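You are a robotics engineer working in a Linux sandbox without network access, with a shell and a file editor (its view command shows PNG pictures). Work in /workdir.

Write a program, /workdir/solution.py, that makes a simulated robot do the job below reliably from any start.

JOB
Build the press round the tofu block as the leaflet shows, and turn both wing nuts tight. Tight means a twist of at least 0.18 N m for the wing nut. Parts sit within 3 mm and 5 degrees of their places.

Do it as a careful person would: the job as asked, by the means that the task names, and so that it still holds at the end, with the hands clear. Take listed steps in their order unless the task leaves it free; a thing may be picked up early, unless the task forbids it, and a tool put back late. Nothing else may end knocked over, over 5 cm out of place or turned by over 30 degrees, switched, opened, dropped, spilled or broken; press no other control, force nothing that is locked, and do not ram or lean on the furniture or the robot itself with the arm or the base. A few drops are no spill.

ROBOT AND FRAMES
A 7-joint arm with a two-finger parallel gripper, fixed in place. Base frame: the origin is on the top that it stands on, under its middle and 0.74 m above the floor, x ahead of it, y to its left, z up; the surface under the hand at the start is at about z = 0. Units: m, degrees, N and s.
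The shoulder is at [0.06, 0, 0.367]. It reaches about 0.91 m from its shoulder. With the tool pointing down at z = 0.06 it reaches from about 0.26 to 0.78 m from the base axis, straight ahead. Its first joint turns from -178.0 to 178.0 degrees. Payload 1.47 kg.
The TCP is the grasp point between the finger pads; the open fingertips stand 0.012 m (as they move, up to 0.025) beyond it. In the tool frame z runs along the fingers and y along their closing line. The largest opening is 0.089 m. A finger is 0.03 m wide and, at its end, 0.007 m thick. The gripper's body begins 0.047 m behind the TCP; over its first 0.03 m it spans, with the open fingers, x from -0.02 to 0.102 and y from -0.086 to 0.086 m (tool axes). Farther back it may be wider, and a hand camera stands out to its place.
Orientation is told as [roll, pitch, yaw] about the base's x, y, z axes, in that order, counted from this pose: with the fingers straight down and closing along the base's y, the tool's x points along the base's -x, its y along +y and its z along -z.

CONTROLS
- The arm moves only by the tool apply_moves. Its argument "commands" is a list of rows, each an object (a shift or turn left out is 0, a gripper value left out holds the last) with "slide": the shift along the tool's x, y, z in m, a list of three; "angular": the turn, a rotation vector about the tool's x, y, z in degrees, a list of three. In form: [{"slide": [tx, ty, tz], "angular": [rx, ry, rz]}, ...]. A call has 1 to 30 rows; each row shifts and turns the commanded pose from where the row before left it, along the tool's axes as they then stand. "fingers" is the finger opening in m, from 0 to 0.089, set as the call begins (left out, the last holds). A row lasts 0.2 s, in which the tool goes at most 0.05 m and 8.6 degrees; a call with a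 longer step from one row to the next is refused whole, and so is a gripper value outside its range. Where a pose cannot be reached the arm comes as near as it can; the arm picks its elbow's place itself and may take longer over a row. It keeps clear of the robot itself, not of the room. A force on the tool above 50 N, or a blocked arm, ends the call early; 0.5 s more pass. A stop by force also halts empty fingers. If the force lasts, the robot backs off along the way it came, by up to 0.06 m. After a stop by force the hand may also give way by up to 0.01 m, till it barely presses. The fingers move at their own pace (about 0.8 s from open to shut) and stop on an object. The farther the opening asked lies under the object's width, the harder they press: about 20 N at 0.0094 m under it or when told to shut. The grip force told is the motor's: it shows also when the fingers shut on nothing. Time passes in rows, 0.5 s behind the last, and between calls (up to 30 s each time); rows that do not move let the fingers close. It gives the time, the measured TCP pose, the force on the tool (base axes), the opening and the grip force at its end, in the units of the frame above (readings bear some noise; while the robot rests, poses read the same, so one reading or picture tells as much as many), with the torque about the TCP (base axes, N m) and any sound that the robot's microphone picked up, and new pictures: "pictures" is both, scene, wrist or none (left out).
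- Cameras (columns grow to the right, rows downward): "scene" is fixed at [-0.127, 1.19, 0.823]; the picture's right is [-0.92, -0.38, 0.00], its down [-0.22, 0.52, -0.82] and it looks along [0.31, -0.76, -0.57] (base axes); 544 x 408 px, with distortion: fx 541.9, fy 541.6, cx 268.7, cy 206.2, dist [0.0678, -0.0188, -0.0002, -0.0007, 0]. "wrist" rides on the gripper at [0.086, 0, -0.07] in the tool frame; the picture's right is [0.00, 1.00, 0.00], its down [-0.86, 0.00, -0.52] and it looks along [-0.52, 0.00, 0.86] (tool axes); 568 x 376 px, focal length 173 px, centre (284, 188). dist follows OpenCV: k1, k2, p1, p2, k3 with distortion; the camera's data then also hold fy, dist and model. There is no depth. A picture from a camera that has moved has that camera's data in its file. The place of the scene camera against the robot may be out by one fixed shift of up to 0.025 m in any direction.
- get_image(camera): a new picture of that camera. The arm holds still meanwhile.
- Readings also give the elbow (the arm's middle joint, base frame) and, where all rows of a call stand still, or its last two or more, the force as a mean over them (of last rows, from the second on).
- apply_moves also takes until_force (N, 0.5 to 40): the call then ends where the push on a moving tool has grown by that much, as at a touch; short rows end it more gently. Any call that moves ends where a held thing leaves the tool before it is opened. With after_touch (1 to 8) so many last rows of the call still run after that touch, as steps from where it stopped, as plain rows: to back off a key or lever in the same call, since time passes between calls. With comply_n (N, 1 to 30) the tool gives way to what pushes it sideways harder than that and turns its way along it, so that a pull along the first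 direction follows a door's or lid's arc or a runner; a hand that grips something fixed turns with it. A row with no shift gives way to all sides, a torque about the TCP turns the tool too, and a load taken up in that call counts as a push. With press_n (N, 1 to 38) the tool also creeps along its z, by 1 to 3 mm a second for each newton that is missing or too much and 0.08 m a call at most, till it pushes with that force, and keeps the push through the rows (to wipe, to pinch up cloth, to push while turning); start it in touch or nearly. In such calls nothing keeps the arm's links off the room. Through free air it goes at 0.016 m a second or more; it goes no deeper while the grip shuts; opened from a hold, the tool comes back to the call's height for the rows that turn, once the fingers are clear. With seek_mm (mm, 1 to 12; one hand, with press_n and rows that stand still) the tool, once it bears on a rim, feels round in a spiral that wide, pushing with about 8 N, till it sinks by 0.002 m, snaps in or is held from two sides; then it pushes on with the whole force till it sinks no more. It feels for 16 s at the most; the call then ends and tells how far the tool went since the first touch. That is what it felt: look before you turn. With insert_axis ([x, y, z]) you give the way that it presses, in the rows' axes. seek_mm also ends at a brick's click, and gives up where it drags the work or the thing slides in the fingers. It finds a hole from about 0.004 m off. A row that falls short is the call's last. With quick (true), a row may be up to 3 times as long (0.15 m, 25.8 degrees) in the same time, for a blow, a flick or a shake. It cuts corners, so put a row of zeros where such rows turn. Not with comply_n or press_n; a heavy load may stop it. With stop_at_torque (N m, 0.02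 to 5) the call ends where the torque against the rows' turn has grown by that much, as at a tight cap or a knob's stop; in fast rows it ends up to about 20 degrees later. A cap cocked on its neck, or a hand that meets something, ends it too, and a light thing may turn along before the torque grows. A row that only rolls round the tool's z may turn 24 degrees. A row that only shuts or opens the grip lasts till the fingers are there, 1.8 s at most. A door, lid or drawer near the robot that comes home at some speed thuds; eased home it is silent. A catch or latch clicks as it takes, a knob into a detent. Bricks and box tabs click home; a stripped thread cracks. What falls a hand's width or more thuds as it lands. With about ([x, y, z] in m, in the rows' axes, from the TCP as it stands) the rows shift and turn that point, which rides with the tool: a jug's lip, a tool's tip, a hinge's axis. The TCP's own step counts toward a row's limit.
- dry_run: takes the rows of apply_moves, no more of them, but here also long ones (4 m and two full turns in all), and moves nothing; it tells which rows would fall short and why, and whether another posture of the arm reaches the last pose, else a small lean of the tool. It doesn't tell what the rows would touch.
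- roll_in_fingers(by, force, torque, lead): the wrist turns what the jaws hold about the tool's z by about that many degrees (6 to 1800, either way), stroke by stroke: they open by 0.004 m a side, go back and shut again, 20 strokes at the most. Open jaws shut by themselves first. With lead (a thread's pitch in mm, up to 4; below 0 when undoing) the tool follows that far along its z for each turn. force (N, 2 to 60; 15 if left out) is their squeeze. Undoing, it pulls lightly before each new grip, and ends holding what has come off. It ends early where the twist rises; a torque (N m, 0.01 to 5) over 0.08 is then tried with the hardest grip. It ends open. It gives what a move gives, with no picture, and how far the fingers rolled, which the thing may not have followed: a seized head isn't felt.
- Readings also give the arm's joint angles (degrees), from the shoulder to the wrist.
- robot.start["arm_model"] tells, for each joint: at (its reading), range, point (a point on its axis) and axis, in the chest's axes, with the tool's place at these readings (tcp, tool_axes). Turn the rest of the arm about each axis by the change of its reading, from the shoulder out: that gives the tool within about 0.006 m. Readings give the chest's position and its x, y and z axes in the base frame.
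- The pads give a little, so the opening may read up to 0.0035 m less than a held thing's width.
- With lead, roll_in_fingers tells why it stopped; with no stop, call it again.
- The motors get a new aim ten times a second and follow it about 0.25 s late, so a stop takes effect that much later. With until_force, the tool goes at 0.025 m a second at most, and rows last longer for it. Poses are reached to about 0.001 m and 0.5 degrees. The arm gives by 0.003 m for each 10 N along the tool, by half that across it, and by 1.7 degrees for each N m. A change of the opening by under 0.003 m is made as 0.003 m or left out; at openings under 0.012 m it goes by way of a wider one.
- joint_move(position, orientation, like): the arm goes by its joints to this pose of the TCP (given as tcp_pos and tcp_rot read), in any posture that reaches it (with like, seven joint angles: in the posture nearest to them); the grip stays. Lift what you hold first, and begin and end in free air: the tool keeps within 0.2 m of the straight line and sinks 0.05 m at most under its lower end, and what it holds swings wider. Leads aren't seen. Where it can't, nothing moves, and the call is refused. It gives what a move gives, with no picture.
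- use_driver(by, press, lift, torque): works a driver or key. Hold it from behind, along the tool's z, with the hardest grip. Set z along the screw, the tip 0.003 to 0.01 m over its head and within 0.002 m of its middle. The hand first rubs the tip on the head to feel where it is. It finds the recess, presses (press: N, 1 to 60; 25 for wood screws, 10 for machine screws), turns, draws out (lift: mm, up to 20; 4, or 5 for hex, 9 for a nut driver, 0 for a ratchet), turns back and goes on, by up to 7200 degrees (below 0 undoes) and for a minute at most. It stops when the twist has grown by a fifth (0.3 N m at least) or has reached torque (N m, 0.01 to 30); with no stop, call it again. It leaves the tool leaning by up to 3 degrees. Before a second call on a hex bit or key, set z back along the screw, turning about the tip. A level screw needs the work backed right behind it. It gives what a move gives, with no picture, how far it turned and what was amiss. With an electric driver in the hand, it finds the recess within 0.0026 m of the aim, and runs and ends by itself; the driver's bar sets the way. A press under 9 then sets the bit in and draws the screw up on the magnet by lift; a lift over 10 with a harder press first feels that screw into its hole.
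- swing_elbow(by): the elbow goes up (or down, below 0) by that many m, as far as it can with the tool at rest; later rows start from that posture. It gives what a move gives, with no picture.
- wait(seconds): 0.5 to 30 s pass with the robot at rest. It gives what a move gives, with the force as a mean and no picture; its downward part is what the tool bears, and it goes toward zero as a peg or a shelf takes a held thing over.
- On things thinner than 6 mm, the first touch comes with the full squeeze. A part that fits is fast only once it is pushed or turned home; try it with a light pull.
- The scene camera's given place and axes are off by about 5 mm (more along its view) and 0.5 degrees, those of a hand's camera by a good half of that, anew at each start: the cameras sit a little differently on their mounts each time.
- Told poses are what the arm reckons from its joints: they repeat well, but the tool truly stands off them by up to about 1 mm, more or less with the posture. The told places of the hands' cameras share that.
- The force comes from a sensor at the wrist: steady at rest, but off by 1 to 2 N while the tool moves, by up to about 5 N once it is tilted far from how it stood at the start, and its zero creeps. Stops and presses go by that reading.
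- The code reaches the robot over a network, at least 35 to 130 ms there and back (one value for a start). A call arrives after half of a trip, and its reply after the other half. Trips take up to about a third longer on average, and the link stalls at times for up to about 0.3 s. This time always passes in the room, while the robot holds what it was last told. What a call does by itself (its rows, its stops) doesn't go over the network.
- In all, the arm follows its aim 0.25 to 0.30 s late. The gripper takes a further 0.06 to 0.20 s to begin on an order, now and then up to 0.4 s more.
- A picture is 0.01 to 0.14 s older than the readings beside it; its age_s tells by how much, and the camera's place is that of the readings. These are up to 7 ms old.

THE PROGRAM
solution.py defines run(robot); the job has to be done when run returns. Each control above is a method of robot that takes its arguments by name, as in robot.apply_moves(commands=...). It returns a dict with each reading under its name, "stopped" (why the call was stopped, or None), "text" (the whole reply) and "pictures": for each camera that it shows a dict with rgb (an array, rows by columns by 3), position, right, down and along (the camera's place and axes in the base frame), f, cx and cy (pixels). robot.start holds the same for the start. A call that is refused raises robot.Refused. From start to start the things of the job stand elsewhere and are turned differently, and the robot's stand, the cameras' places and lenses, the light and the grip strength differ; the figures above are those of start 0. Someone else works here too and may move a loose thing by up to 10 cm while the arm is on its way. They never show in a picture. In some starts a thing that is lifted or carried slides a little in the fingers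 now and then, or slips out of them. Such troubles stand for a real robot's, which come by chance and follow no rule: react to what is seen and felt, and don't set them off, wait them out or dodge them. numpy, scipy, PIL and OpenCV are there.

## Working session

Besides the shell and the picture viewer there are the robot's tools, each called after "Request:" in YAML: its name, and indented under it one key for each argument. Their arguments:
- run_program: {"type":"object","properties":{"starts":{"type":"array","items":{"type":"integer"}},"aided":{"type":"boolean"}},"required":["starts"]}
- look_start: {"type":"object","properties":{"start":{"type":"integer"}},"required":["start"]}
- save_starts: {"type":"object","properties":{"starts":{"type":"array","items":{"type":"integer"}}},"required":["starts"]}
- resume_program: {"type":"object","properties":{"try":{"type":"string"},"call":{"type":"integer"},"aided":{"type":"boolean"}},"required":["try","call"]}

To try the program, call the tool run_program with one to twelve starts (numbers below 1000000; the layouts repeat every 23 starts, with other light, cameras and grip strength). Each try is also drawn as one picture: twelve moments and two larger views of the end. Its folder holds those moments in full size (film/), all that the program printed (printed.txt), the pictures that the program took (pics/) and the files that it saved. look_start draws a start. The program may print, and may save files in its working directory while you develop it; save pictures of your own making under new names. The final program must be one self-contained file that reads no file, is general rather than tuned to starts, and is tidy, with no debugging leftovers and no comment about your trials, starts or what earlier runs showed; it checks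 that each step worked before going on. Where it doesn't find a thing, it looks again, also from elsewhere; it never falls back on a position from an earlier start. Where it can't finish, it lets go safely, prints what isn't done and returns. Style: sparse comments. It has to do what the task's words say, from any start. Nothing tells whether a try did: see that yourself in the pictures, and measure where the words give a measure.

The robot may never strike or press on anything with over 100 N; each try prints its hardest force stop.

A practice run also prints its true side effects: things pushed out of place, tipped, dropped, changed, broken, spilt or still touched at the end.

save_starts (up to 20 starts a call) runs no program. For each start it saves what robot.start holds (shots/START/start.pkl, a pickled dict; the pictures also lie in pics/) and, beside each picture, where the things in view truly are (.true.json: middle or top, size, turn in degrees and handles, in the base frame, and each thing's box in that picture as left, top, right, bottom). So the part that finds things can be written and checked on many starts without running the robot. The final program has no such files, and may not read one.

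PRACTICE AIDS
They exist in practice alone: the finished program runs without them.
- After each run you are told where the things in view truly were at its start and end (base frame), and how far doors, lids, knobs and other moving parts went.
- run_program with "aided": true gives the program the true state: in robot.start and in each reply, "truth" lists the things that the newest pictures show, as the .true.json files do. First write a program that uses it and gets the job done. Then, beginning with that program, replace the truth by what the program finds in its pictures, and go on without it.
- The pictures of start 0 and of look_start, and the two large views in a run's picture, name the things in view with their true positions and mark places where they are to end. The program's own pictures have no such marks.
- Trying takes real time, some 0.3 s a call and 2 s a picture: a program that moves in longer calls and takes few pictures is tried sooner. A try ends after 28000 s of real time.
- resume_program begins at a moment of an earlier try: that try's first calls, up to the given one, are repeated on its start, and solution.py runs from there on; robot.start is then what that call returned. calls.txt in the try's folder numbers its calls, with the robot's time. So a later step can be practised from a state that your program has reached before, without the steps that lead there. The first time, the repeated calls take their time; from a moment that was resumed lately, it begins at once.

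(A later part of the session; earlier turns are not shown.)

```bash
cd /workdir; cat src/h_build.py
```

```text
# ---------------------------------------------------------------- building

ENTRY = {TOFU: 8, LONG_SIDE: 8, SHORT_SIDE: 54, LID: 18, BAR: 36, COLLAR: 20, NUT: 8}  # mm over the seat
HOME = {LONG_SIDE: 3.5, SHORT_SIDE: 13}
GRIP_STEP = 3.1 * MM
THREAD_PITCH = 1.25 * MM
THREAD_START, WING_GRIP, CLEAR_OF_WINGS = 149.7 * MM, 4.2 * MM, 54 * MM
TIGHT = 0.3  # N m, with a margin over the 0.18 asked for


class Builder(Scout):
    def __init__(self, robot):
        super().__init__(robot)
        self.held = self.grasp = self.in_hand = None
        self.target, self.mishaps, self.as_planned = self.arm.pose, [], True

    def room(self):
        return Room(self.bench, self.held) if self.held else super().room()

    def outline(self):
        load = [self.in_hand(self.held.kind.surface[::5])] if self.held else []
        return np.vstack([super().outline(), *load])

    def rise(self, level=HIGH):
        super().rise(level)
        if self.held:
            self.check_grip()

    def planner(self, thing):
        return Planner(self.bench, thing, self.mishaps)

    def approach(self, thing, planner):
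        """Brings the fingers over a part, looking at it from two heights. Returns the grasp."""
        arm, views, looks, last = self.arm, [], 0, None

        def bias(tool):
            return last.angle(tool) / 20 + last.distance(tool) / 0.03 if last else 0

        def near_last(tool):
            return tool.angle(last) < 16 and tool.distance(last) < 0.012

        while len(views) < 7:
            plan = planner.first_move(thing.pose, bias)[1]
            if len(views) < 4 or (plan and near_last(thing.pose @ plan.tool)):
                grasp = plan
            if grasp is None:
                raise Lost(f"the {thing.kind.name} can't be gripped where it lies")
            tool = self.target = thing.pose @ grasp.tool
            if looks and not near_last(tool):
                looks = 0
            if looks == 2:
                return grasp
            tips = tool(finger_skin(round(grasp.opening / MM)))[:, 2].min()
            level_with_top, last = tool.shifted(way_out(tool) * (thing.top - tips)), tool
            if looks:
                arm.move(level_with_top.shifted(0.012 * Z), 5 * MM, until_force=6)
            else:
                self.travel(self.aloft(level_with_top), level_with_top, tool)
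                arm.move(level_with_top.shifted(0.06 * Z), 0.02, fingers=grasp.opening)
            views, looks = views + [self.look()], looks + 1
            self.recognise(thing, views[-3:])
        raise Lost(f"the {thing.kind.name} can't be made out")

    def reach_for(self, thing, grasp):
        """Lowers the fingers to a part. Where they are to end at the floor, they feel for it."""
        arm, tool = self.arm, thing.pose @ grasp.tool
        height = (arm.aim.p - tool.p) @ way_out(tool)
        arm.move(tool.shifted(way_out(tool) * (height - 6 * MM)), 5 * MM, fingers=grasp.opening)
        tips, open_tips = (tool(finger_skin(round(opening / MM))) for opening in (grasp.width, grasp.opening))
        spare = (tips[:, 2] - self.bench.floor(tips, -2 * MM)).min()
        if spare > 2 * MM:
            arm.line(tool, 2 * MM, until_force=4)
        elif arm.line(tool.shifted(MM * Z), 2 * MM, until_force=4):
            arm.shift(-7 * MM * Z, 0.7 * MM, until_force=3)
            arm.shift(Z * (open_tips[:, 2].min() - tips[:, 2].min() + max(spare, 0) - 0.5 * MM))
        if arm.pose.distance(tool) > 3 * MM:
            raise Failed(f"the fingers didn't get down to the {thing.kind.name}")

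    def push(self, thing, shove):
        arm, start = self.arm, thing.pose @ shove.tool
        if shove.drag:
            if arm.line(start.shifted(4 * MM * Z), 2 * MM, until_force=3, fingers=0):
                arm.shift(-0.012 * Z, 0.7 * MM, until_force=3)
            arm.shift(shove.stroke, 4 * MM, press_n=4)
            arm.aim = arm.pose
        else:
            self.reach_for(thing, shove)
            arm.shift(shove.stroke, 3 * MM, until_force=5)
            arm.shift(-8 * MM * unit(shove.stroke), 3 * MM, until_force=5)
        thing.pose = thing.pose.shifted(arm.pose.p - start.p)
        self.mishaps.append(start)
        self.recover(thing)

    def take(self, thing, grasp):
        arm, kind = self.arm, thing.kind
        if kind is TOFU:
            self.squeeze_gently(grasp)
        else:
            arm.grip(grasp.width - 0.014)
        if arm.opening > grasp.width + 5 * MM:
            arm.grip(grasp.opening)
            raise Failed(f"the fingers didn't shut on the {kind.name}")
        if arm.opening < 2 * MM:
            raise Lost(f"the fingers shut on no {kind.name}")
        self.held, self.in_hand = thing, arm.pose.inv() @ thing.pose
        self.grasp, self.as_planned = grasp, kind is TOFU or arm.opening > grasp.width - 5 * MM
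        if not arm.shift(0.016 * Z, 4 * MM, until_force=15) and arm.force[2] < -10:
            self.release()
            raise Failed(f"the {kind.name} doesn't come up")
        self.inspect_grip(self.look())

    def squeeze_gently(self, grasp):
        """The fingers may chatter on the soft block and shake it loose. Grips anew till its weight hangs calmly."""
        arm, tool = self.arm, self.arm.aim
        loose, snug = min(grasp.width + MM, WIDE_OPEN), grasp.width - max(7.6 * MM, grasp.width / 8)
        raised = tool.shifted((fingertip(snug) - fingertip(loose) + 0.3 * MM) * Z)
        for _ in range(8):
            arm.rest(6, fingers=loose)
            unloaded = arm.force[2]
            arm.follow([raised] * 6, fingers=snug)
            if arm.shift(4 * MM * Z) and arm.rest(3) and unloaded - arm.force[2] > 0.8 and arm.squeeze > 1.5:
                return
            arm.grip(grasp.opening)
            arm.line(tool, 2 * MM, until_force=4)
        raise Lost("the tofu doesn't come up")

    def holding(self):
        if self.held and self.arm.squeeze <= 1:
            self.arm.rest(3)  # On a soft thing the reading can dip for a moment.
        return bool(self.held) and self.arm.squeeze > 1 and self.arm.opening > 2 * MM

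    def check_grip(self):
        if not self.holding():
            raise Lost(f"the {self.held.kind.name} isn't in the fingers")

    def inspect_grip(self, view):
        """Finds how the held part sits between the pads."""
        thing, tool = self.held, self.arm.pose
        self.check_grip()
        thing.pose = tool @ self.in_hand
        pose, score = fit_in_hand(*thing, view)
        if score > SURE and thing.kind is not TOFU:
            thing.pose, self.in_hand = pose, tool.inv() @ pose
        return score

    def present_grasp(self):
        width, direct = self.arm.opening, self.grasp.direct and self.as_planned
        return Grasp(self.in_hand.inv(), width / MM, (self.grasp.opening - width) / MM, 0, direct)

    def release(self):
        self.held.pose, self.held = self.arm.pose @ self.in_hand, None
        self.arm.grip(self.grasp.opening)

    def withdraw(self):
        self.arm.shift(0.035 * way_out(self.arm.aim), 0.01)

    def let_go(self):
        self.release()
        self.withdraw()

    def put_down(self):
        """Leaves the held part on the bench, so that it can be taken in a better way."""
        arm, thing = self.arm, self.held
        put, rest = self.planner(thing).stop(self.present_grasp(), arm.pose @ self.in_hand)
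        tool = self.target = put @ self.in_hand.inv()
        self.travel(tool.shifted(0.04 * Z), tool, level=LOW)
        self.inspect_grip(self.look())
        if thing.kind not in RIGHTS_ITSELF:
            arm.move((put @ self.in_hand.inv()).shifted(0.025 * Z))
        self.lower()
        self.let_go()
        thing.pose = rest

    def lower(self):
        pose = self.arm.pose @ self.in_hand
        drop = pose(self.held.kind.corners)[:, 2].min() - self.bench.floor(pose.p)
        if self.arm.shift((4 * MM - drop) * Z, 3 * MM, until_force=4):
            self.arm.shift(-9 * MM * Z, 0.7 * MM, until_force=2.5)

    def aim_at(self, seat, height):
        """The tool's pose that holds the part at a height over its seat."""
        return (self.bench.base.pose @ seat).shifted(height * Z) @ self.in_hand.inv()

    def carry(self, seat):
        kind = self.held.kind
        home = self.target = self.aim_at(seat, 0)
        above = self.aloft(self.aim_at(seat, ENTRY[kind] * MM + 0.03), LOW)
        self.travel(above, *(half_turn(home) if kind is NUT else [home]), inertia=1.5 if kind is TOFU else 0.1,
                    level=LOW)

    def come_close(self, seat):
        if self.arm.aim.angle(self.aim_at(seat, 0)) > 25:
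            self.travel(self.aloft(self.aim_at(seat, 0)), self.aim_at(seat, 0))
        self.arm.move(self.aim_at(seat, 0).at_height(self.arm.aim.p[2] - 0.01), 0.02)
        self.arm.move(self.aim_at(seat, (ENTRY[self.held.kind] + 7) * MM), 5 * MM, until_force=5)

    def line_up(self, seat, least=0.58):
        """Brings the held part to just over the place where it meets the press, looking at both on the way."""
        for step in self.carry, self.come_close:
            step(seat)
            view = self.look()
            self.inspect_grip(view)
            if self.track_base(view, [self.held]) < least:
                self.search_base()
                return self.line_up(seat, 0)

    def height_over(self, seat):
        return self.arm.pose.p[2] - self.aim_at(seat, 0).p[2]

    def touch_down(self, seat):
        """Lowers the held part toward its seat till it bears on something."""
        for level, stride in (ENTRY[self.held.kind] - 3, 0.8), (3, 1.5), (-8, 0.8):
            drop = self.height_over(seat) - level * MM
            if drop > 0 and not self.arm.shift(-drop * Z, stride * MM, until_force=3.5):
                break

    def insert(self, seat):
        """Lowers the held part into its seat, feeling round for the way in where it meets a rim."""
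        arm, kind = self.arm, self.held.kind
        arm.move(self.aim_at(seat, max(self.height_over(seat), (ENTRY[kind] + 3) * MM)), 2 * MM)
        for _ in range(5):
            self.touch_down(seat)
            if kind in (TOFU, NUT) or self.height_over(seat) < HOME.get(kind, 8) * MM:
                return
            arm.press_down(6, seek_mm=4)
            if self.height_over(seat) < HOME.get(kind, 8) * MM:
                return
        raise Failed(f"the {kind.name} didn't go in")

    def confirm(self, thing, seat):
        """Checks from the pictures that a part sits in its place."""
        bench, views = self.bench, []
        for side in None, 70, -70:
            views.append(self.look_at(thing.pose.p, side, 0.22) if side else self.look())
            if side:
                self.track_base(views[-1], [thing])
            score, pose = bench.fit_in_seat(thing.kind, seat, views, thing)
            if score > 0.4 and bench.seats_under(Thing(thing.kind, pose)) and pose.p[2] < seat.p[2] + 3.2 * MM:
                thing.pose = pose
                bench.loose.remove(thing)
                bench.seated.append(thing)
                return score
        raise Failed(f"the {thing.kind.name} doesn't sit right")

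    def start_thread(self):
        """Gives the held nut a quarter turn and pulls on it, at spots all round, till the thread has taken it."""
        arm, nut, above = self.arm, self.held, self.arm.aim.shifted(3 * MM * Z)
        for offset in circle(0, 1.7, 0, 6):
            arm.follow(helix(arm.aim, (arm.pose @ self.in_hand).p, 90, 10), press_n=3)
            arm.aim = arm.pose
            came_up = any(arm.shift(3 * MM * Z, 0.3 * MM, until_force=2.5) for _ in ("unload", "pull"))
            self.check_grip()
            if not came_up:
                self.release()
                nut.pose = nut.pose.at_height(THREAD_START)
                return
            arm.move(above.shifted(offset))
            arm.shift(-7 * MM * Z, 0.8 * MM, until_force=3.5)
        raise Failed("the wing nut didn't take the thread")

    def screw_down(self, nut, side):
        """Turns a started nut down its stud by the flats of its wings till it is tight.

        Each half turn begins with the camera toward the heading side."""
        arm, done = self.arm, (side - heading(nut.pose.x) + 20) % 180 - 20
        start = pointing_down(nut.pose.p + (WING_GRIP + fingertip(0)) * Z, side - done)
        for _ in range(20):
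            arm.follow(helix(arm.aim, start.p, -((heading(start.x) - heading(arm.aim.x) + 170) % 360 - 170), 20, 0))
            arm.move(start, 0.01)
            arm.grip(0)
            if arm.opening < MM:
                raise Lost("the wing nut isn't on its stud")
            if arm.opening > 8 * MM:
                start = start.shifted(1.5 * MM * Z)
            elif not arm.follow(helix(start, start.p, 180 - done, 4), stop_at_torque=0.08) and self.tighten():
                nut.pose = Pose(nut.pose.p, turn(Z, heading(arm.pose.x)))
                return arm.grip(CLEAR_OF_WINGS)
            else:
                done = (side - heading(arm.aim.x) + 20) % 180 - 20
                start = pointing_down(arm.aim.p, side - done)
            drag = arm.force
            arm.grip(CLEAR_OF_WINGS)
            start = start.shifted((drag - arm.force) * [1, 1, 0] * 0.07 * MM)
        raise Failed("the wing nut doesn't come tight")

    def tighten(self):
        arm = self.arm
        for _ in range(22):
            arm.follow([arm.aim @ Pose(R=turn(Z, 2))])
            twist = arm.torque[2]
            arm.rest(1)
            if min(twist, arm.torque[2]) > TIGHT:
                return True
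        return False

    def recover(self, thing):
        """Frees the hand after a mishap, and plans where to look for the part."""
        if self.holding():
            return self.put_down()
        last_seen = thing.pose.p
        if self.held:
            self.release()
            slipped = thing.pose.p
            self.trail[:0] = slipped + 0.04 * unit(last_seen - slipped), (slipped + last_seen) / 2, last_seen
            self.plan_search()
        else:
            self.agenda.insert(0, (last_seen, *SEARCHES[0]))
        if thing in self.bench.loose:
            self.bench.loose.remove(thing)
        self.rise()
        self.arm.grip(WIDE_OPEN)

    def awkwardness(self, thing):
        cost, off_base = self.planner(thing).first_move(thing.pose)[0], self.bench.floor(thing.pose.p) < 0.02
        return cost >= LAST_RESORT, off_base, cost + 5 * thing.pose.distance(self.bench.base.pose)

    def finish(self, thing, seat, side):
        if thing.kind is NUT:
            self.screw_down(thing, side)
        self.withdraw()
        self.confirm(thing, seat)

    def attempt(self, thing):
        """Takes a part to its seat, or else to a place where it can be taken in a better way."""
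        planner = self.planner(thing)
        if self.bench.seats_under(thing):
            grasp = upright_grasps(thing.kind)[0]
            seat = planner.best_seat(grasp)[1]
            home = self.target = self.bench.base.pose @ seat @ grasp.tool
            self.travel(self.aloft(home), *half_turn(home) * (thing.kind is NUT))
            self.arm.grip(CLEAR_OF_WINGS)
            return self.finish(thing, seat, heading(home.x))
        grasp = self.approach(thing, planner)
        if isinstance(grasp, Shove):
            return self.push(thing, grasp)
        self.reach_for(thing, grasp)
        self.take(thing, grasp)
        grasp = self.present_grasp()
        cost, seat = planner.best_seat(grasp) if grasp.direct else (np.inf, None)
        if cost == np.inf:
            return self.put_down()
        self.line_up(seat)
        self.insert(seat)
        side = heading(self.arm.aim.x)
        if thing.kind is NUT:
            self.start_thread()
        else:
            self.release()
        self.finish(thing, seat, side)

    def mount_part(self, kind):
        thing, self.trail = None, self.trail if any(map(self.bench.missing, SEATS)) else []
        self.plan_search()
        for _ in range(25):
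            parts = self.find(kind)
            thing = thing if thing in parts else min(parts, key=self.awkwardness)
            for step in self.attempt, self.recover, self.recover:
                try:
                    step(thing)
                    break
                except Failed as trouble:
                    print(f"Trying again: {trouble}.")
                    self.mishaps += [self.target] * (step == self.attempt)
                    self.bench.phantoms += [Thing(*thing)] * (isinstance(trouble, Lost) and not self.held)
            if thing in self.bench.seated:
                return
            if self.held:
                break
        raise Failed(f"the {kind.name} couldn't be fitted")


def helix(tool, axis, angle, step, pitch=THREAD_PITCH):
    """The way of a tool that turns a right-handed nut down an upright axis."""
    angles = np.linspace(0, angle, int(abs(angle) / step) + 2)[1:]
    return [tool.turned(turn(-Z, a), axis).shifted(-pitch * a / 360 * Z) for a in angles]


def half_turn(tool):
    return [tool @ Pose(R=turn(Z, angle)) for angle in (0, 90, 180)]


def run(robot):
    builder = Builder(robot)
    try:
        builder.survey()
        while builder.bench.parts_left():
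            builder.mount_part(builder.bench.parts_left()[0])
        print("The press is built and both wing nuts are tight.")
    except Failed as trouble:
        left = builder.bench.parts_left() if builder.bench else SEATS
        print(f"Stopped: {trouble}. Not done: {', '.join(kind.name for kind in left)}.")
        if builder.holding():
            builder.lower()
            builder.let_go()
    with contextlib.suppress(Failed):
        builder.rise()
```

```bash
cd /workdir; cat src/f_plan.py src/g_eyes.py
```

```text
# ---------------------------------------------------------------- choosing grasps

CRUISE = 0.21
CLOSE_IN = 0.17  # the reach at which the hand gets in the way of the arm's own column
LEVEL = 30  # the tilt up to which a part counts as upright
RIGHTS_ITSELF = {NUT: 32, COLLAR: 40, TOFU: 48, BAR: 52, LID: 56}  # the tilt from which a part falls upright
STOP, SHOVE, SHAKY = 12, 1.5, 5  # the costs of putting a part down anew, of pushing it aside and of a doubtful grip
WARY, BOLD = 0.2, 0.04  # the distance to keep from the leaflet and the wall, as a share of the height
LAST_RESORT = 100  # the cost of a shove that only makes room
WRIST_SKIN = unit(np.vstack([box(1, 1, 1), np.eye(3), -np.eye(3)])) * 0.065


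def overhead(tool, z=CRUISE):
    """The pose at the travelling height from which the tool comes down to a pose."""
    return Pose(around_shoulder(heading(tool.p - SHOULDER), min(reach_of(tool.p), 0.66), max(z, tool.p[2])), tool.R)


class Room:
    """The things on the bench as upright blocks, to keep the hand clear of them."""

    def __init__(self, bench, but=None, caution=WARY):
        self.bench, self.caution, self.blocks = bench, caution, []
        self.slopes = [thing for thing in bench.fixtures if thing.kind is BACKDROP]
        for kind, pose in bench.things(but):
            for piece in [] if kind is BACKDROP else [kind.corners] if kind is NUT else kind.pieces:
                middle, size, yaw = cv2.minAreaRect(np.float32(pose(piece)[:, :2]))
                top = Pose([*middle, pose(piece)[:, 2].max()], turn(Z, yaw))
                self.blocks.append((top.inv(), np.array([*size, 0]) / 2))

    def gap(self, points, enough=0.015):
        """The least distance of the points from any thing, up to enough."""
        middle, extent = (points.min(0) + points.max(0)) / 2, np.linalg.norm(np.ptp(points[:, :2], axis=0)) / 2
        for frame, half in self.blocks:
            if np.linalg.norm(frame(middle)[:2]) < extent + half.sum() + enough:
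                local = frame(points[points[:, 2] < enough - frame.p[2]])
                local[:, :2] = np.abs(local[:, :2])
                enough = np.linalg.norm(np.maximum(local - half, 0), axis=1).min(initial=enough)
        margins = points[:, 2] * self.caution
        return min([enough] + [(kind.distance(pose.inv()(points)) - margins).min() for kind, pose in self.slopes])

    def cost(self, tool, *openings):
        """How awkward a pose of the hand is; infinite where it can't be taken."""
        joints, strain = posture(tool)
        if strain >= 1 or reach_of(tool.p - 0.33 * tool.z) > max(0.52, reach_of(tool.p) + 0.13):
            return np.inf
        wrist = WRIST_SKIN - WRIST[0] * Z - WRIST[1] * turn(Z, -joints[6])[:, 0]
        points = tool(np.vstack([finger_skin(round(opening / MM)) for opening in openings] + [HOUSING, wrist]))
        low = points[points[:, 2] < 0.012]
        gap = self.gap(points)
        if gap < 1.5 * MM or np.any(low[:, 2] < self.bench.floor(low, MM) - 0.5 * MM):
            return np.inf
        return 2 * strain ** 6 + (4 * MM / gap) ** 1.5 + (CLOSE_IN / reach_of(tool.p - 0.15 * tool.z)) ** 12


class Grasp:
    """A pose of the tool on a part, in the part's frame. A direct one is fit for bringing the part to its seat."""

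    def __init__(self, tool, width, play, cost, direct):
        self.tool, self.width, self.opening = tool, width * MM, (width + play) * MM
        self.cost, self.direct = cost, direct


class Shove(Grasp):
    """The pose from which the shut fingers move a part along a stroke, which is given in the base frame.

    They push it from behind, or drag it by bearing on its top."""

    def __init__(self, tool, stroke, cost, drag):
        super().__init__(tool, 0, 0, SHOVE + cost, False)
        self.stroke, self.drag = stroke, drag


def pinch(point, camera_side, width, depth, pitch=0, lean=0):
    """The tool with its fingertips depth mm beyond a point, at an opening of width mm."""
    R = pointing_down(point, camera_side).R @ turn(X, lean) @ turn(Y, pitch)
    return Pose(point - R[:, 2] * (fingertip(width * MM) - depth * MM), R)


@functools.cache
def upright_grasps(kind):
    def family(width, play, depths, pitches=(0,), shifts=(0,), sides=(0, 180), extra=0.0):
        for side, depth, pitch, shift in itertools.product(sides, depths, pitches, shifts):
            cost = extra + min((pitch / 25) ** 2, abs(pitch) / 20) + abs(shift) / 25 + (depths[0] - depth) / 8
            point = kind.high * Z + turn(Z, side) @ X * shift * MM
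            direct = kind is not NUT or pitch == shift == 0
            yield Grasp(pinch(point, side, width, depth, pitch), width, play, cost, direct)

    if kind is TOFU:
        by_the_ends = [family(87.5, 1.5, (28 - abs(pitch) / 10,), (pitch,), (-pitch / 6,), (90, 270), 2)
                       for pitch in range(-50, 51, 5)]
        return [*family(55, 12, (28,), (0, -10, 10, -20, 20, 30), (0, -10, 10)), *itertools.chain(*by_the_ends)]
    if kind is LONG_SIDE:
        shifts = 0, -15, 15, -30, 30
        return [*family(10, 12, (14,), shifts=shifts), *family(10, 12, (11.5,), (-12, 12), shifts, extra=0.2)]
    if kind is SHORT_SIDE:
        return [*family(10, 10, (10,), (-20, 20, -26, 26), (0, -4, 4, -8, 8))]
    if kind is LID:
        return [*family(26, 14, (18, 13), (0, -15, 15, -30, 30)),
                *family(56, 14, (18, 13), (0, -15, 15, -30, 30), sides=(90, 270), extra=0.5)]
    if kind is BAR:
        return [*family(30, 14, (13, 10), (0, -10, 10), (0, -15, 15, -30, 30))]
    if kind is COLLAR:
        return [*family(24, 12, (10,), shifts=(0, -7, 7), sides=range(0, 360, 15)),
                *family(24, 12, (8,), (-10, 10), sides=range(0, 360, 15), extra=0.5)]
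    return [*family(42, 12, (18, 13, 9), (0, -15, 15), (0, -8, 8), sides=(90, 270))]


def closing_lines(kind, pose):
    """The lines along which the fingers could close on a part, each with whether it runs diagonally."""
    if kind in (NUT, COLLAR):
        start = heading(pose.z if LEVEL < pose.tilt < 180 - LEVEL else pose.x)
        lines = [(yaw % 180 > 0, turn(Z, start + yaw) @ Y) for yaw in range(0, 360, 15)]
        if kind is NUT and 0.15 < abs(pose.x[2]) < 0.75:  # Level pads tend to spin out a nut that rests on one wing.
            lines += [(False, sign * unit(pose.x * [1, 1, 0.36])) for sign in SIGNS]
        return lines
    return [(False, sign * axis) for axis in pose.R.T for sign in SIGNS if abs(axis[2]) < 0.75]


def rate_pinch(points, flat_faces):
    """How two pads meet a part whose surface points are given in mm from the middle of the fingertips.

    Returns a cost for meeting it askew, at a slope or barely, the middle of the grip and its width."""
    def between_pads(margin):
        return points[(np.abs(points[:, 0]) < 15 + margin) & (points[:, 2] < max(margin, -1))]

    within = between_pads(-2)
    if len(within) < 10 or np.ptp(within[:, 1]) > 78 or points[np.abs(points[:, 0]) < 35, 2].min() < -62:
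        return np.inf, 0, 0
    near, far = (within[y > y.max() - 0.7][:, ::2] for y in (within[:, 1], -within[:, 1]))
    width = np.ptp(within[:, 1])
    skew = np.degrees(np.arctan2(np.linalg.norm(near.mean(0) - far.mean(0)), width))
    slope = np.ptp(between_pads(2)[:, 1]) - width
    barely = 8 / min(len(near), len(far)) if flat_faces else np.abs([near[:, 0].mean(), far[:, 0].mean()]).max() / 12
    cost = (skew / (15 if flat_faces else 12)) ** 2 + (slope / 1.5) ** 2 + barely ** 4
    return cost, within[:, 1].max() - width / 2, width


def lying_grasps(kind, pose, floor):
    """Grasps on a part however it lies."""
    surface, small = pose(kind.surface), kind in (NUT, COLLAR)
    shifts = np.arange(-20, 21, 4) * MM if small else np.linspace(-0.9, 0.9, 13) * kind.radius
    pitches = (0, -15, 15) if small else range(-60, 61, 15)
    for (diagonal, line), shift in itertools.product(closing_lines(kind, pose), shifts):
        up = unit(Z - line * line[2])
        frame = Pose(pose.p, np.stack([np.cross(line, up), line, up], 1)) @ Pose(shift * X)
        column = frame.inv()(surface)
        column = column[np.abs(column[:, 0]) < 15 * MM]
        if not len(column) or np.ptp(column[:, 1]) > 0.095:
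            continue
        low, high = column.min(0), column.max(0)
        level = max(low[2] - 6 * MM, high[2] - {COLLAR: 18, TOFU: 28, BAR: 22}.get(kind, 45) * MM)
        retreat = fingertip(high[1] - low[1]) - fingertip(high[1] - low[1] + 10 * MM)
        soles = np.vstack([box(15, (low[1] / MM - out, high[1] / MM + out), (-back / MM,))
                           for out, back in ((0, 0), (7, 0), (12, retreat))])
        for pitch in pitches:
            tips = frame @ pointing_down(Z * (level + 15 * MM * np.sin(np.radians(abs(pitch)))), 0)
            tips = tips @ Pose(R=turn(Y, pitch))
            corners = tips(soles)
            tips = tips.shifted(up * max(0, (floor(corners, 2 * MM) - corners[:, 2]).max()) / up[2])
            cost, middle, width = rate_pinch(tips.inv()(surface) / MM, not small)
            if cost < 8:
                tool = pose.inv() @ tips @ Pose([0, middle * MM, -fingertip(width * MM)])
                shaky = diagonal or (small and width * MM < 1.8 * kind.high[0])
                cost += 2 * SHAKY * shaky + abs(shift) / 0.05 + (pitch / (8 if small else 60)) ** 2
                yield Grasp(tool, width, 10, cost, False)


def ways_down(kind, grasp):
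    """How a part held so can be put down to advantage: what that costs, which of its directions is up when it is
    let go, and which is up once it has come to rest."""
    halfway = {LONG_SIDE: (X, -X), SHORT_SIDE: (X, -X), NUT: (Y, -Y)}.get(kind, ())
    stances = [(0, Z)] + [(0, -Z)] * (kind in REVERSIBLE) + [(STOP, up) for up in halfway]
    hand = grasp.tool(np.vstack([finger_skin(round(grasp.width / MM)), HOUSING]))
    for cost, up in stances:
        slant, most = angle_between(up, -grasp.tool.z), 0 if cost else RIGHTS_ITSELF.get(kind, 0)
        tipped = [(tilt, turn(np.cross(grasp.tool.z, up), tilt) @ up)
                  for tilt in range(0, most + 1, 4) if 0 <= slant - tilt < 75]
        clear = [(cost + tilt / 10 + ((slant - tilt) / 60) ** 4, tip, up) for tilt, tip in tipped
                 if (hand @ tip).min() > (kind.corners @ tip).min() - 2 * MM]
        yield from sorted(clear, key=first)[:5]


class Planner:
    """Finds how to take a part so that it gets to one of its seats, if need be by way of a stop on the bench.

    It shuns the poses of the tool that have led to mishaps."""

    def __init__(self, bench, thing, mishaps=(), caution=WARY):
        self.bench, self.thing, self.kind, self.room = bench, thing, thing.kind, Room(bench, thing, caution)
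        self.mishaps, self.best_seat = mishaps, functools.cache(self._best_seat)

    def distrust(self, tool):
        return 4 * sum(bad.angle(tool) < 8 and bad.distance(tool) < 0.01 for bad in self.mishaps)

    def hand_cost(self, tool, *openings):
        return self.room.cost(tool, *openings) + self.distrust(tool)

    def _best_seat(self, grasp):
        """The cost and the pose of the easiest free seat for a part held so."""
        turns = range(0, 360, 15 if self.kind in (COLLAR, NUT) else 180)
        stroke = [Pose(R=turn(Z, yaw)) @ grasp.tool for yaw in ((0, -90, -180) if self.kind is NUT else (0,))]
        seats = self.bench.seats_under(self.thing) or self.bench.free_seats(self.kind)
        poses = [seat @ Pose(R=turn(Z, yaw)) for seat in seats for yaw in turns]
        costs = [max(self.hand_cost(self.bench.base.pose @ pose @ tool, grasp.opening) for tool in stroke)
                 for pose in poses]
        return min(costs), poses[np.argmin(costs)]

    def spots(self):
        """Level, empty places on and between the boards, nearby and at an easy reach."""
        corners = np.vstack([pose(kind.corners) for kind, pose in self.bench.boards + [self.bench.base]])
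        area = cv2.convexHull(np.float32(corners[:, :2]))
        scored = []
        for spot in level_grid(self.bench.base.pose.p, 0, 0.025, 24).reshape(-1, 3):
            levels = self.bench.floor(spot + circle(0, 45, 0, 12))
            if cv2.pointPolygonTest(area, spot[:2], False) > 0 and levels.min() == levels.max() < 0.02:
                gap, way = self.room.gap(spot[None], 0.15), np.linalg.norm((spot - self.thing.pose.p)[:2])
                score = gap - abs(reach_of(spot) - 0.4) / 2 - way / 6
                scored += [(score, Pose(spot + levels[0] * Z))] * int(gap > 0.035)
        return [pose.p for _, pose in itertools.islice(apart(scored, 0.06), 4 if self.kind.radius < 0.03 else 8)]

    def fits_there(self, pose):
        points = pose(self.kind.surface[::3])
        return np.ptp(self.bench.floor(points)) == 0 and self.room.gap(points) > 0.012

    def best_grasp(self, pose, bias=lambda tool: 0, best=np.inf):
        """The cost and the grasp that is best for the part at a pose."""
        def onward(grasp):
            seated = self.best_seat(grasp)[0] if grasp.direct else np.inf
            if seated < STOP:
                return seated
            unturned = STOP + 2 if self.kind in RIGHTS_ITSELF else 3 * STOP
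            return min(seated, STOP + min(map(first, ways_down(self.kind, grasp)), default=unturned))

        chosen, upright = None, upright_grasps(self.kind) if pose.tilt < 2 * LEVEL else []
        for least, choice in (0, upright), (STOP, lying_grasps(self.kind, pose, self.bench.floor)):
            if least >= best:
                break
            for cost, grasp in sorted(((grasp.cost + bias(pose @ grasp.tool), grasp) for grasp in choice), key=first):
                if cost + least >= best:
                    break
                cost += 0 if grasp.direct else onward(grasp)
                if cost < best:
                    cost += self.hand_cost(pose @ grasp.tool, grasp.width, grasp.opening)
                if cost < best and grasp.direct:
                    cost += onward(grasp)
                if cost < best:
                    best, chosen = cost, grasp
        return best, chosen

    def shoves(self, pose, lane, length):
        """The ways in which the fingers can move the part along a lane's x axis."""
        ahead = (lane.inv() @ pose)(self.kind.surface)
        ahead = ahead[np.abs(ahead[:, 1]) < 17 * MM]
        for side in -90, 0, 90, 180:
            fingers = pinch(0 * Z, side, 0, 0)(finger_skin(0))
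            sole = fingers[fingers[:, 2] < MM]
            back = ahead[:, 0].min() - fingers[fingers[:, 2] < ahead[:, 2].max(), 0].max() - 4 * MM
            floor = max(self.bench.floor(lane(sole + x * X), 2 * MM).max() for x in (back, back + 1.5 * length))
            for lift in 1.5 * MM, 14 * MM:
                met = ahead[ahead[:, 2] > floor + lift + 3 * MM, 0]
                if len(met):
                    tool = pose.inv() @ lane @ pinch(np.array([back, 0, floor + lift]), side, 0, 0)
                    stroke = lane.x * (met.min() - sole[:, 0].max() - back + length)
< truncated lines 267-278 >
        on_wing_tips = kind is NUT and pose.tilt > 160  # It topples when it is pushed across its wings.
        for yaw in (-105, -90, -75, 75, 90, 105) if on_wing_tips else range(0, 360, 15):
            lane = Pose(pose.p * [1, 1, 0], turn(Z, heading(pose.x) + yaw))
            for length in (0.025, 0.04, 0.06) + (0.085, 0.11, 0.14, 0.17, 0.2) * int(kind.radius > 0.05):
                track = np.vstack([surface + lane.x * (length - short) for short in (0, 0.008, 0.016)])
                if clearance(track, others) < least or np.any(track[:, 2] < floor(track) - 4 * MM):
                    break
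                moved = pose.shifted(lane.x * length)
                end = kind.resting(kind.levelled(moved), floor(moved.p))
                end = end if clearance(end(kind.surface[::3]), others) > 0 else moved
                around = np.vstack([end(kind.corners) + offset for offset in circle(0, 25, 0, 8)])
                cramped = 8 * np.mean(floor(around) > floor(end.p)) - 50 * self.room.gap(around, 0.04)
                cramped += 3 * length ** 0.5 + 10 * max(0, reach_of(end.p) - 0.55)
                yield cramped, end, self.shoves(pose, lane, length)

    def first_move(self, pose, bias=lambda tool: 0):
        """The cost and the best grasp, or a shove where that leads to a surer one and topples nothing."""
        best, chosen = self.best_grasp(pose, bias)
        sound = chosen and chosen.cost + self.distrust(pose @ chosen.tool) < SHAKY and best < 2 * STOP
        if sound or (self.kind in (LONG_SIDE, SHORT_SIDE) and abs(pose.y[2]) < 0.1):
            return best, chosen
        options = [(cramped + shove.cost + bias(pose @ shove.tool) + self.distrust(pose @ shove.tool), shove, end)
                   for cramped, end, shoves in self.slides(pose) for shove in shoves]
        rated = []
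        for _, shove, end in sorted(options, key=first):
            if end in rated or len(rated) >= (4 if best < LAST_RESORT else 24):
                continue
            tool = pose @ shove.tool
            strain = max(self.hand_cost(tool.shifted(share * shove.stroke), 0) for share in (0, 0.5, 1))
            cost = shove.cost + bias(tool) + strain / 2
            if cost < np.inf:
                rated.append(end)
                onward, grasp = self.best_grasp(end, best=best - cost - 0.5)
                cost += onward if grasp else LAST_RESORT + 0.2 / end.distance(pose)
                if cost < best:
                    best, chosen = cost, shove
        if best >= LAST_RESORT and self.room.caution == WARY:
            return Planner(self.bench, self.thing, self.mishaps, BOLD).first_move(pose, bias)
        return best, chosen

    def stop(self, grasp, pose):
        """How to put down a part that is held at a pose, and how it will then rest."""
        ways, as_it_is = list(ways_down(self.kind, grasp)), (0, pose.R[2], pose.R[2])
        for choice in [way for way in ways if way[0] < STOP], [way for way in ways if way[0] >= STOP], [as_it_is]:
            options = []
            for spot, yaw, (cost, *ups) in itertools.product(self.spots, range(0, 360, 15), choice):
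                put = turn(Z, yaw) @ swing(ups[0], Z)
                put, rest = (self.kind.resting(Pose(spot, R), spot[2]) for R in (put, swing(put @ ups[1], Z) @ put))
                if self.fits_there(rest):
                    cost += self.hand_cost(put.shifted(2 * MM * Z) @ grasp.tool, grasp.opening)
                    cost += 2 * put.distance(pose) + put.angle(pose) / 180
                    options.append((cost, put, right_way_up(self.kind, rest)))
            best, chosen = np.inf, None
            for cost, put, rest in sorted(options, key=first)[:20]:
                cost += self.room.cost(overhead(put @ grasp.tool), grasp.opening)
                onward, next_grasp = self.best_grasp(rest, best=best - cost) if cost < best else (0, None)
                if next_grasp:
                    best, chosen = cost + onward, (put, rest)
            if chosen:
                return chosen
        raise Failed(f"there is no place to put the {self.kind.name} down")


# ---------------------------------------------------------------- getting about and looking

LOW, HIGH = 0.1, 0.185  # travelling heights: over the loose parts, and over the studs too
SEARCHES = (80, 0.6), (30, 0.5), (130, 0.4)  # rounds: the side to look from, and how sure a sighting has to be
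SELF_MARGIN = 0.05  # how far the robot keeps the hand from its stand when it moves by the joints


class Scout:
    """Moves the hand through free air, and keeps the model of the bench up to date from its camera."""

    def __init__(self, robot):
        self.robot, self.arm, self.mount, self.bench = robot, Arm(robot), Pose(), None
        self.trail, self.agenda = [], []  # where parts were lost, and the looks still to be taken for them

    def room(self):
        return Room(self.bench or Bench(Pose(-X)))

    def look(self):
        picture = self.robot.get_image(camera="wrist")["pictures"]["wrist"]
        u, _, v = np.linalg.svd(np.stack([picture[axis] for axis in ("right", "down", "along")], 1))
        return View(picture, Pose(picture["position"], u @ v) @ self.mount, self.arm.pose, self.arm.opening)

    def hand(self):
        return np.vstack([finger_skin(round(self.arm.opening / MM)), HOUSING])[::3]

    def outline(self):
        """Points all over the hand and its load, in the tool's frame."""
        return self.hand()

    def aloft(self, tool, level=HIGH):
        above = overhead(tool, level - (self.outline() @ tool.R[2]).min())
        return above.shifted(outward(above.p) * max(0, SELF_MARGIN - ROBOT_STAND.distance(above(self.hand())).min()))

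    def rise(self, level=HIGH):
        arm = self.arm
        for sidestep in 0, 0, 4 * MM:
            top = self.aloft(arm.aim, level)
            if arm.aim.p[2] > top.p[2] - 5 * MM:
                return
            start = arm.aim.shifted(sidestep * outward(top.p))
            clear = start.at_height(max(start.p[2], top.p[2] - (level - LOW)))
            if arm.follow(steps(start, clear, 0.02) + steps(clear, self.aloft(start, level), 0.02)):
                return
        raise Failed(f"the hand can't be lifted ({arm.stopped})")

    def risk(self, route):
        """How near a way by the joints takes the hand to things, or how far astray; 0 where it is safe."""
        room, outline = self.room(), self.outline()
        tools = [tool_at(q) for a, b in zip(route, route[1:])
                 for q in np.linspace(a, b, int(np.abs(b - a).max() / 2) + 6)]
        ends, gaps = (tools[0], tools[-1]), [room.gap(tool(outline)) for tool in tools]
        tight = min(gaps[0], gaps[-1]) - min(gaps)
        wide = max(min(tool.p[2] - 0.33, reach_of(tool.p) - 0.5) for tool in tools)
        low = min(tool.p[2] for tool in ends) - 0.015 - min(tool.p[2] for tool in tools)
        tipped = max(tool.z[2] for tool in tools) - max(tool.z[2] for tool in ends) - 0.4
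        return 10 * tight + max(wide, 0) + max(low, 0) + max(tipped, 0)

    def travel(self, goal, *then, inertia=0.3, level=HIGH):
        """Goes to a pose over the top of everything, in a posture that also suits the poses that come next."""
        arm, above = self.arm, self.aloft(goal, level)
        self.rise(level)
        stations = [above, goal, *then]
        path = [above] + [tool for a, b in zip(stations, stations[1:]) for tool in steps(a, b, 0.06, 50)]
        joints = posture_for(path, arm.joints, inertia)
        safe = not self.risk([arm.joints, joints])
        if level < HIGH and not (safe and self.room().gap(above(self.outline())) > 8 * MM):
            return self.travel(goal, *then, inertia=inertia)
        detours = (sorted(joint_routes(arm.joints, joints), key=self.risk)[rank][1:] for rank in range(3))
        if not (safe and arm.swing_to(joints) or any(all(map(arm.swing_to, detour)) for detour in detours)):
            raise Failed("the arm finds no way there")
        if goal.distance(above) > MM:
            arm.move(goal, 0.025)

    def look_at(self, spot, side, height=0.25):
        """A view from above a spot, with the camera turned by about side degrees from outward."""
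        room, azimuth = self.room(), np.clip(heading(spot - SHOULDER), -125, 90)
        options = []
        for radius, yaw in itertools.product(np.arange(0.22, 0.67, 0.04), side + np.arange(-60, 61, 30)):
            camera = around_shoulder(azimuth, radius, height)
            tool = pointing_down(camera - turn(Z, azimuth + yaw) @ X * 0.05, azimuth + yaw)
            astray = abs(radius - reach_of(spot)) * 20 + abs(yaw - side) / 90
            options.append((room.cost(tool, WIDE_OPEN) + astray, tool))
        self.travel(min(options, key=first)[1])
        return self.look()

    def sweep(self, side):
        """Views of the whole table, from an arc round the robot."""
        self.rise()
        self.arm.grip(WIDE_OPEN)
        azimuths, views = range(90, -121, -35), []
        for azimuth in azimuths if heading(self.arm.aim.p - SHOULDER) > -15 else azimuths[::-1]:
            self.travel(pointing_down(around_shoulder(azimuth, 0.36, 0.32), azimuth + side) @ Pose(R=turn(Y, 12)))
            views.append(self.look())
        return views

    def study_base(self, guess, from_afar):
        """Looks at the base from several sides, which also tells how the camera sits on its mount."""
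        azimuth, views = heading(guess.p - SHOULDER), []
        across = azimuth + (heading(guess.y) - azimuth + 90) % 180 - 90
        for side in sorted([azimuth - 100, azimuth + 100], key=lambda s: -abs(s - across)) + [across]:
            self.travel(pointing_down(guess.p + 0.19 * Z, side))
            views.append(self.look())
        base, mount, score = calibrate(*rough_calibration(views), from_afar + views)
        if score > 0.5:
            self.arm.move(self.arm.aim.at_height(0.19).shifted(base.p - guess.p), fingers=0.04)
            self.arm.move(self.arm.aim.at_height(0.11), 0.02)
            base, self.mount, _ = calibrate(base, mount, from_afar + views + [self.look()])
            self.bench = Bench(base)

    def survey(self):
        views = []
        for side in 70, -70:
            views += self.sweep(side)
            for _, guess in itertools.islice(apart([s for view in views for s in base_sightings(view)], 0.05), 2):
                self.study_base(guess, views_of(guess.p, views, 3, 0.1))
                if self.bench:
                    for view in views:
                        view.camera = view.camera @ self.mount
                    return self.survey_boards(views)
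        raise Failed("the base of the press wasn't found")

    def survey_boards(self, views):
        self.bench.find_surroundings(views)
        self.rise()
        self.arm.grip(WIDE_OPEN)
        for kind, pose in self.bench.boards:
            aside = 0.07 * unit(np.cross(Z, pose.p - SHOULDER))
            views += [self.look_at(pose.p + sign * aside, sign * 70) for sign in SIGNS]
            if kind is RACK:
                self.bench.read_rack(pose, views)
        self.bench.take_stock(views, 0.5)
        self.bench.follow_leads(0.4)

    def track_base(self, view, hidden_by=()):
        starts = [self.bench.base.pose @ Pose(8 * MM * way) for way in (0 * X, X, -X, Y, -Y)]
        return self.bench.fit_press(starts, [view], hidden_by)

    def search_base(self):
        bench, base = self.bench, self.bench.base.pose
        for sides in (-80, 80), (-30, 30, 120):
            views = [self.look_at(base.p, side, 0.28) for side in sides]
            guesses = itertools.islice(apart(press_sightings(base, bench.riders(), views), 5 * MM, 2), 5)
            if bench.fit_press([base, *map(second, guesses)], views) > SURE:
                return
        raise Failed("the base isn't where it was")

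    def recognise(self, thing, views):
        """Brings a loose part's pose up to date."""
        kind, bench, others = thing.kind, self.bench, self.bench.things(thing)
        found = [bench.settle(kind, thing.pose, views, others)]
        if kind is NUT:
            found += bench.candidates(kind, kind.rests, views, bench.on_floor(thing.pose.p[None]), 0.02, thing)
        if max(found, key=first)[0] < 0.5:
            found += bench.rummage(kind, views, thing.pose.p, 0.02, thing)
        score, pose = max(found, key=first)
        if score < SURE or fit(kind, pose, views[-1:], others, reaches=(2, 2))[1] < 0.8 * SURE:
            raise Lost(f"the {kind.name} isn't where it was")
        thing.pose = nearest_twin(kind, pose, thing.pose)
        return score

    def look_round(self, spot, side):
        """Checks the loose parts near a spot, and looks there for those that are missing."""
        bench, views = self.bench, [self.look_at(spot, side - 160), self.look_at(spot, side)]
        for thing in [thing for thing in bench.loose if np.linalg.norm((thing.pose.p - spot)[:2]) < 0.15]:
            score, pose = bench.settle(*thing, views, bench.things(thing))
            if score > 0.4:
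                thing.pose = pose
            else:
                bench.loose.remove(thing)
        for kind in filter(bench.missing, SEATS):
            bench.leads[kind] += bench.rummage(kind, views, spot, 0.16)
            if kind is bench.parts_left()[0] and np.linalg.norm((bench.base.pose.p - spot)[:2]) < 0.16:
                seated = [bench.fit_in_seat(kind, seat, views) for seat in bench.free_seats(kind)]
                bench.leads[kind] += [(score + 0.1, pose) for score, pose in seated if score > 0.4]

    def plan_search(self):
        """Starts afresh: where parts were lost, then the press and the boards, then the whole table (None)."""
        bench = self.bench
        places = [(0, Pose(p).at_height(0)) for p in self.trail + [t.pose.p for t in [bench.base] + bench.boards]]
        spots = [pose.p for _, pose in apart(places, 0.07)]
        self.agenda = [(spot, side, sure) for side, sure in SEARCHES for spot in [None, *spots]][1:] + [(None, 0, SURE)]
        bench.leads = {kind: [] for kind in SEATS}

    def find(self, kind):
        """The loose parts of a kind. Those that are missing are searched for."""
        bench = self.bench
        while self.agenda:
            spot, side, sure = self.agenda[0]
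            bench.follow_leads(sure)
            if not bench.missing(kind) or (spot is None and any(thing.kind is kind for thing in bench.loose)):
                break
            self.agenda.pop(0)
            with contextlib.suppress(Failed):
                if spot is None:
                    views = self.sweep(side - 100) + [self.look_at(pose.p, side) for _, pose in bench.boards]
                    bench.take_stock(views, sure)
                else:
                    self.look_round(spot, side)
        bench.follow_leads(0.45)
        parts = [thing for thing in bench.loose if thing.kind is kind]
        if not parts:
            raise Failed(f"the {kind.name} wasn't found")
        return parts
```

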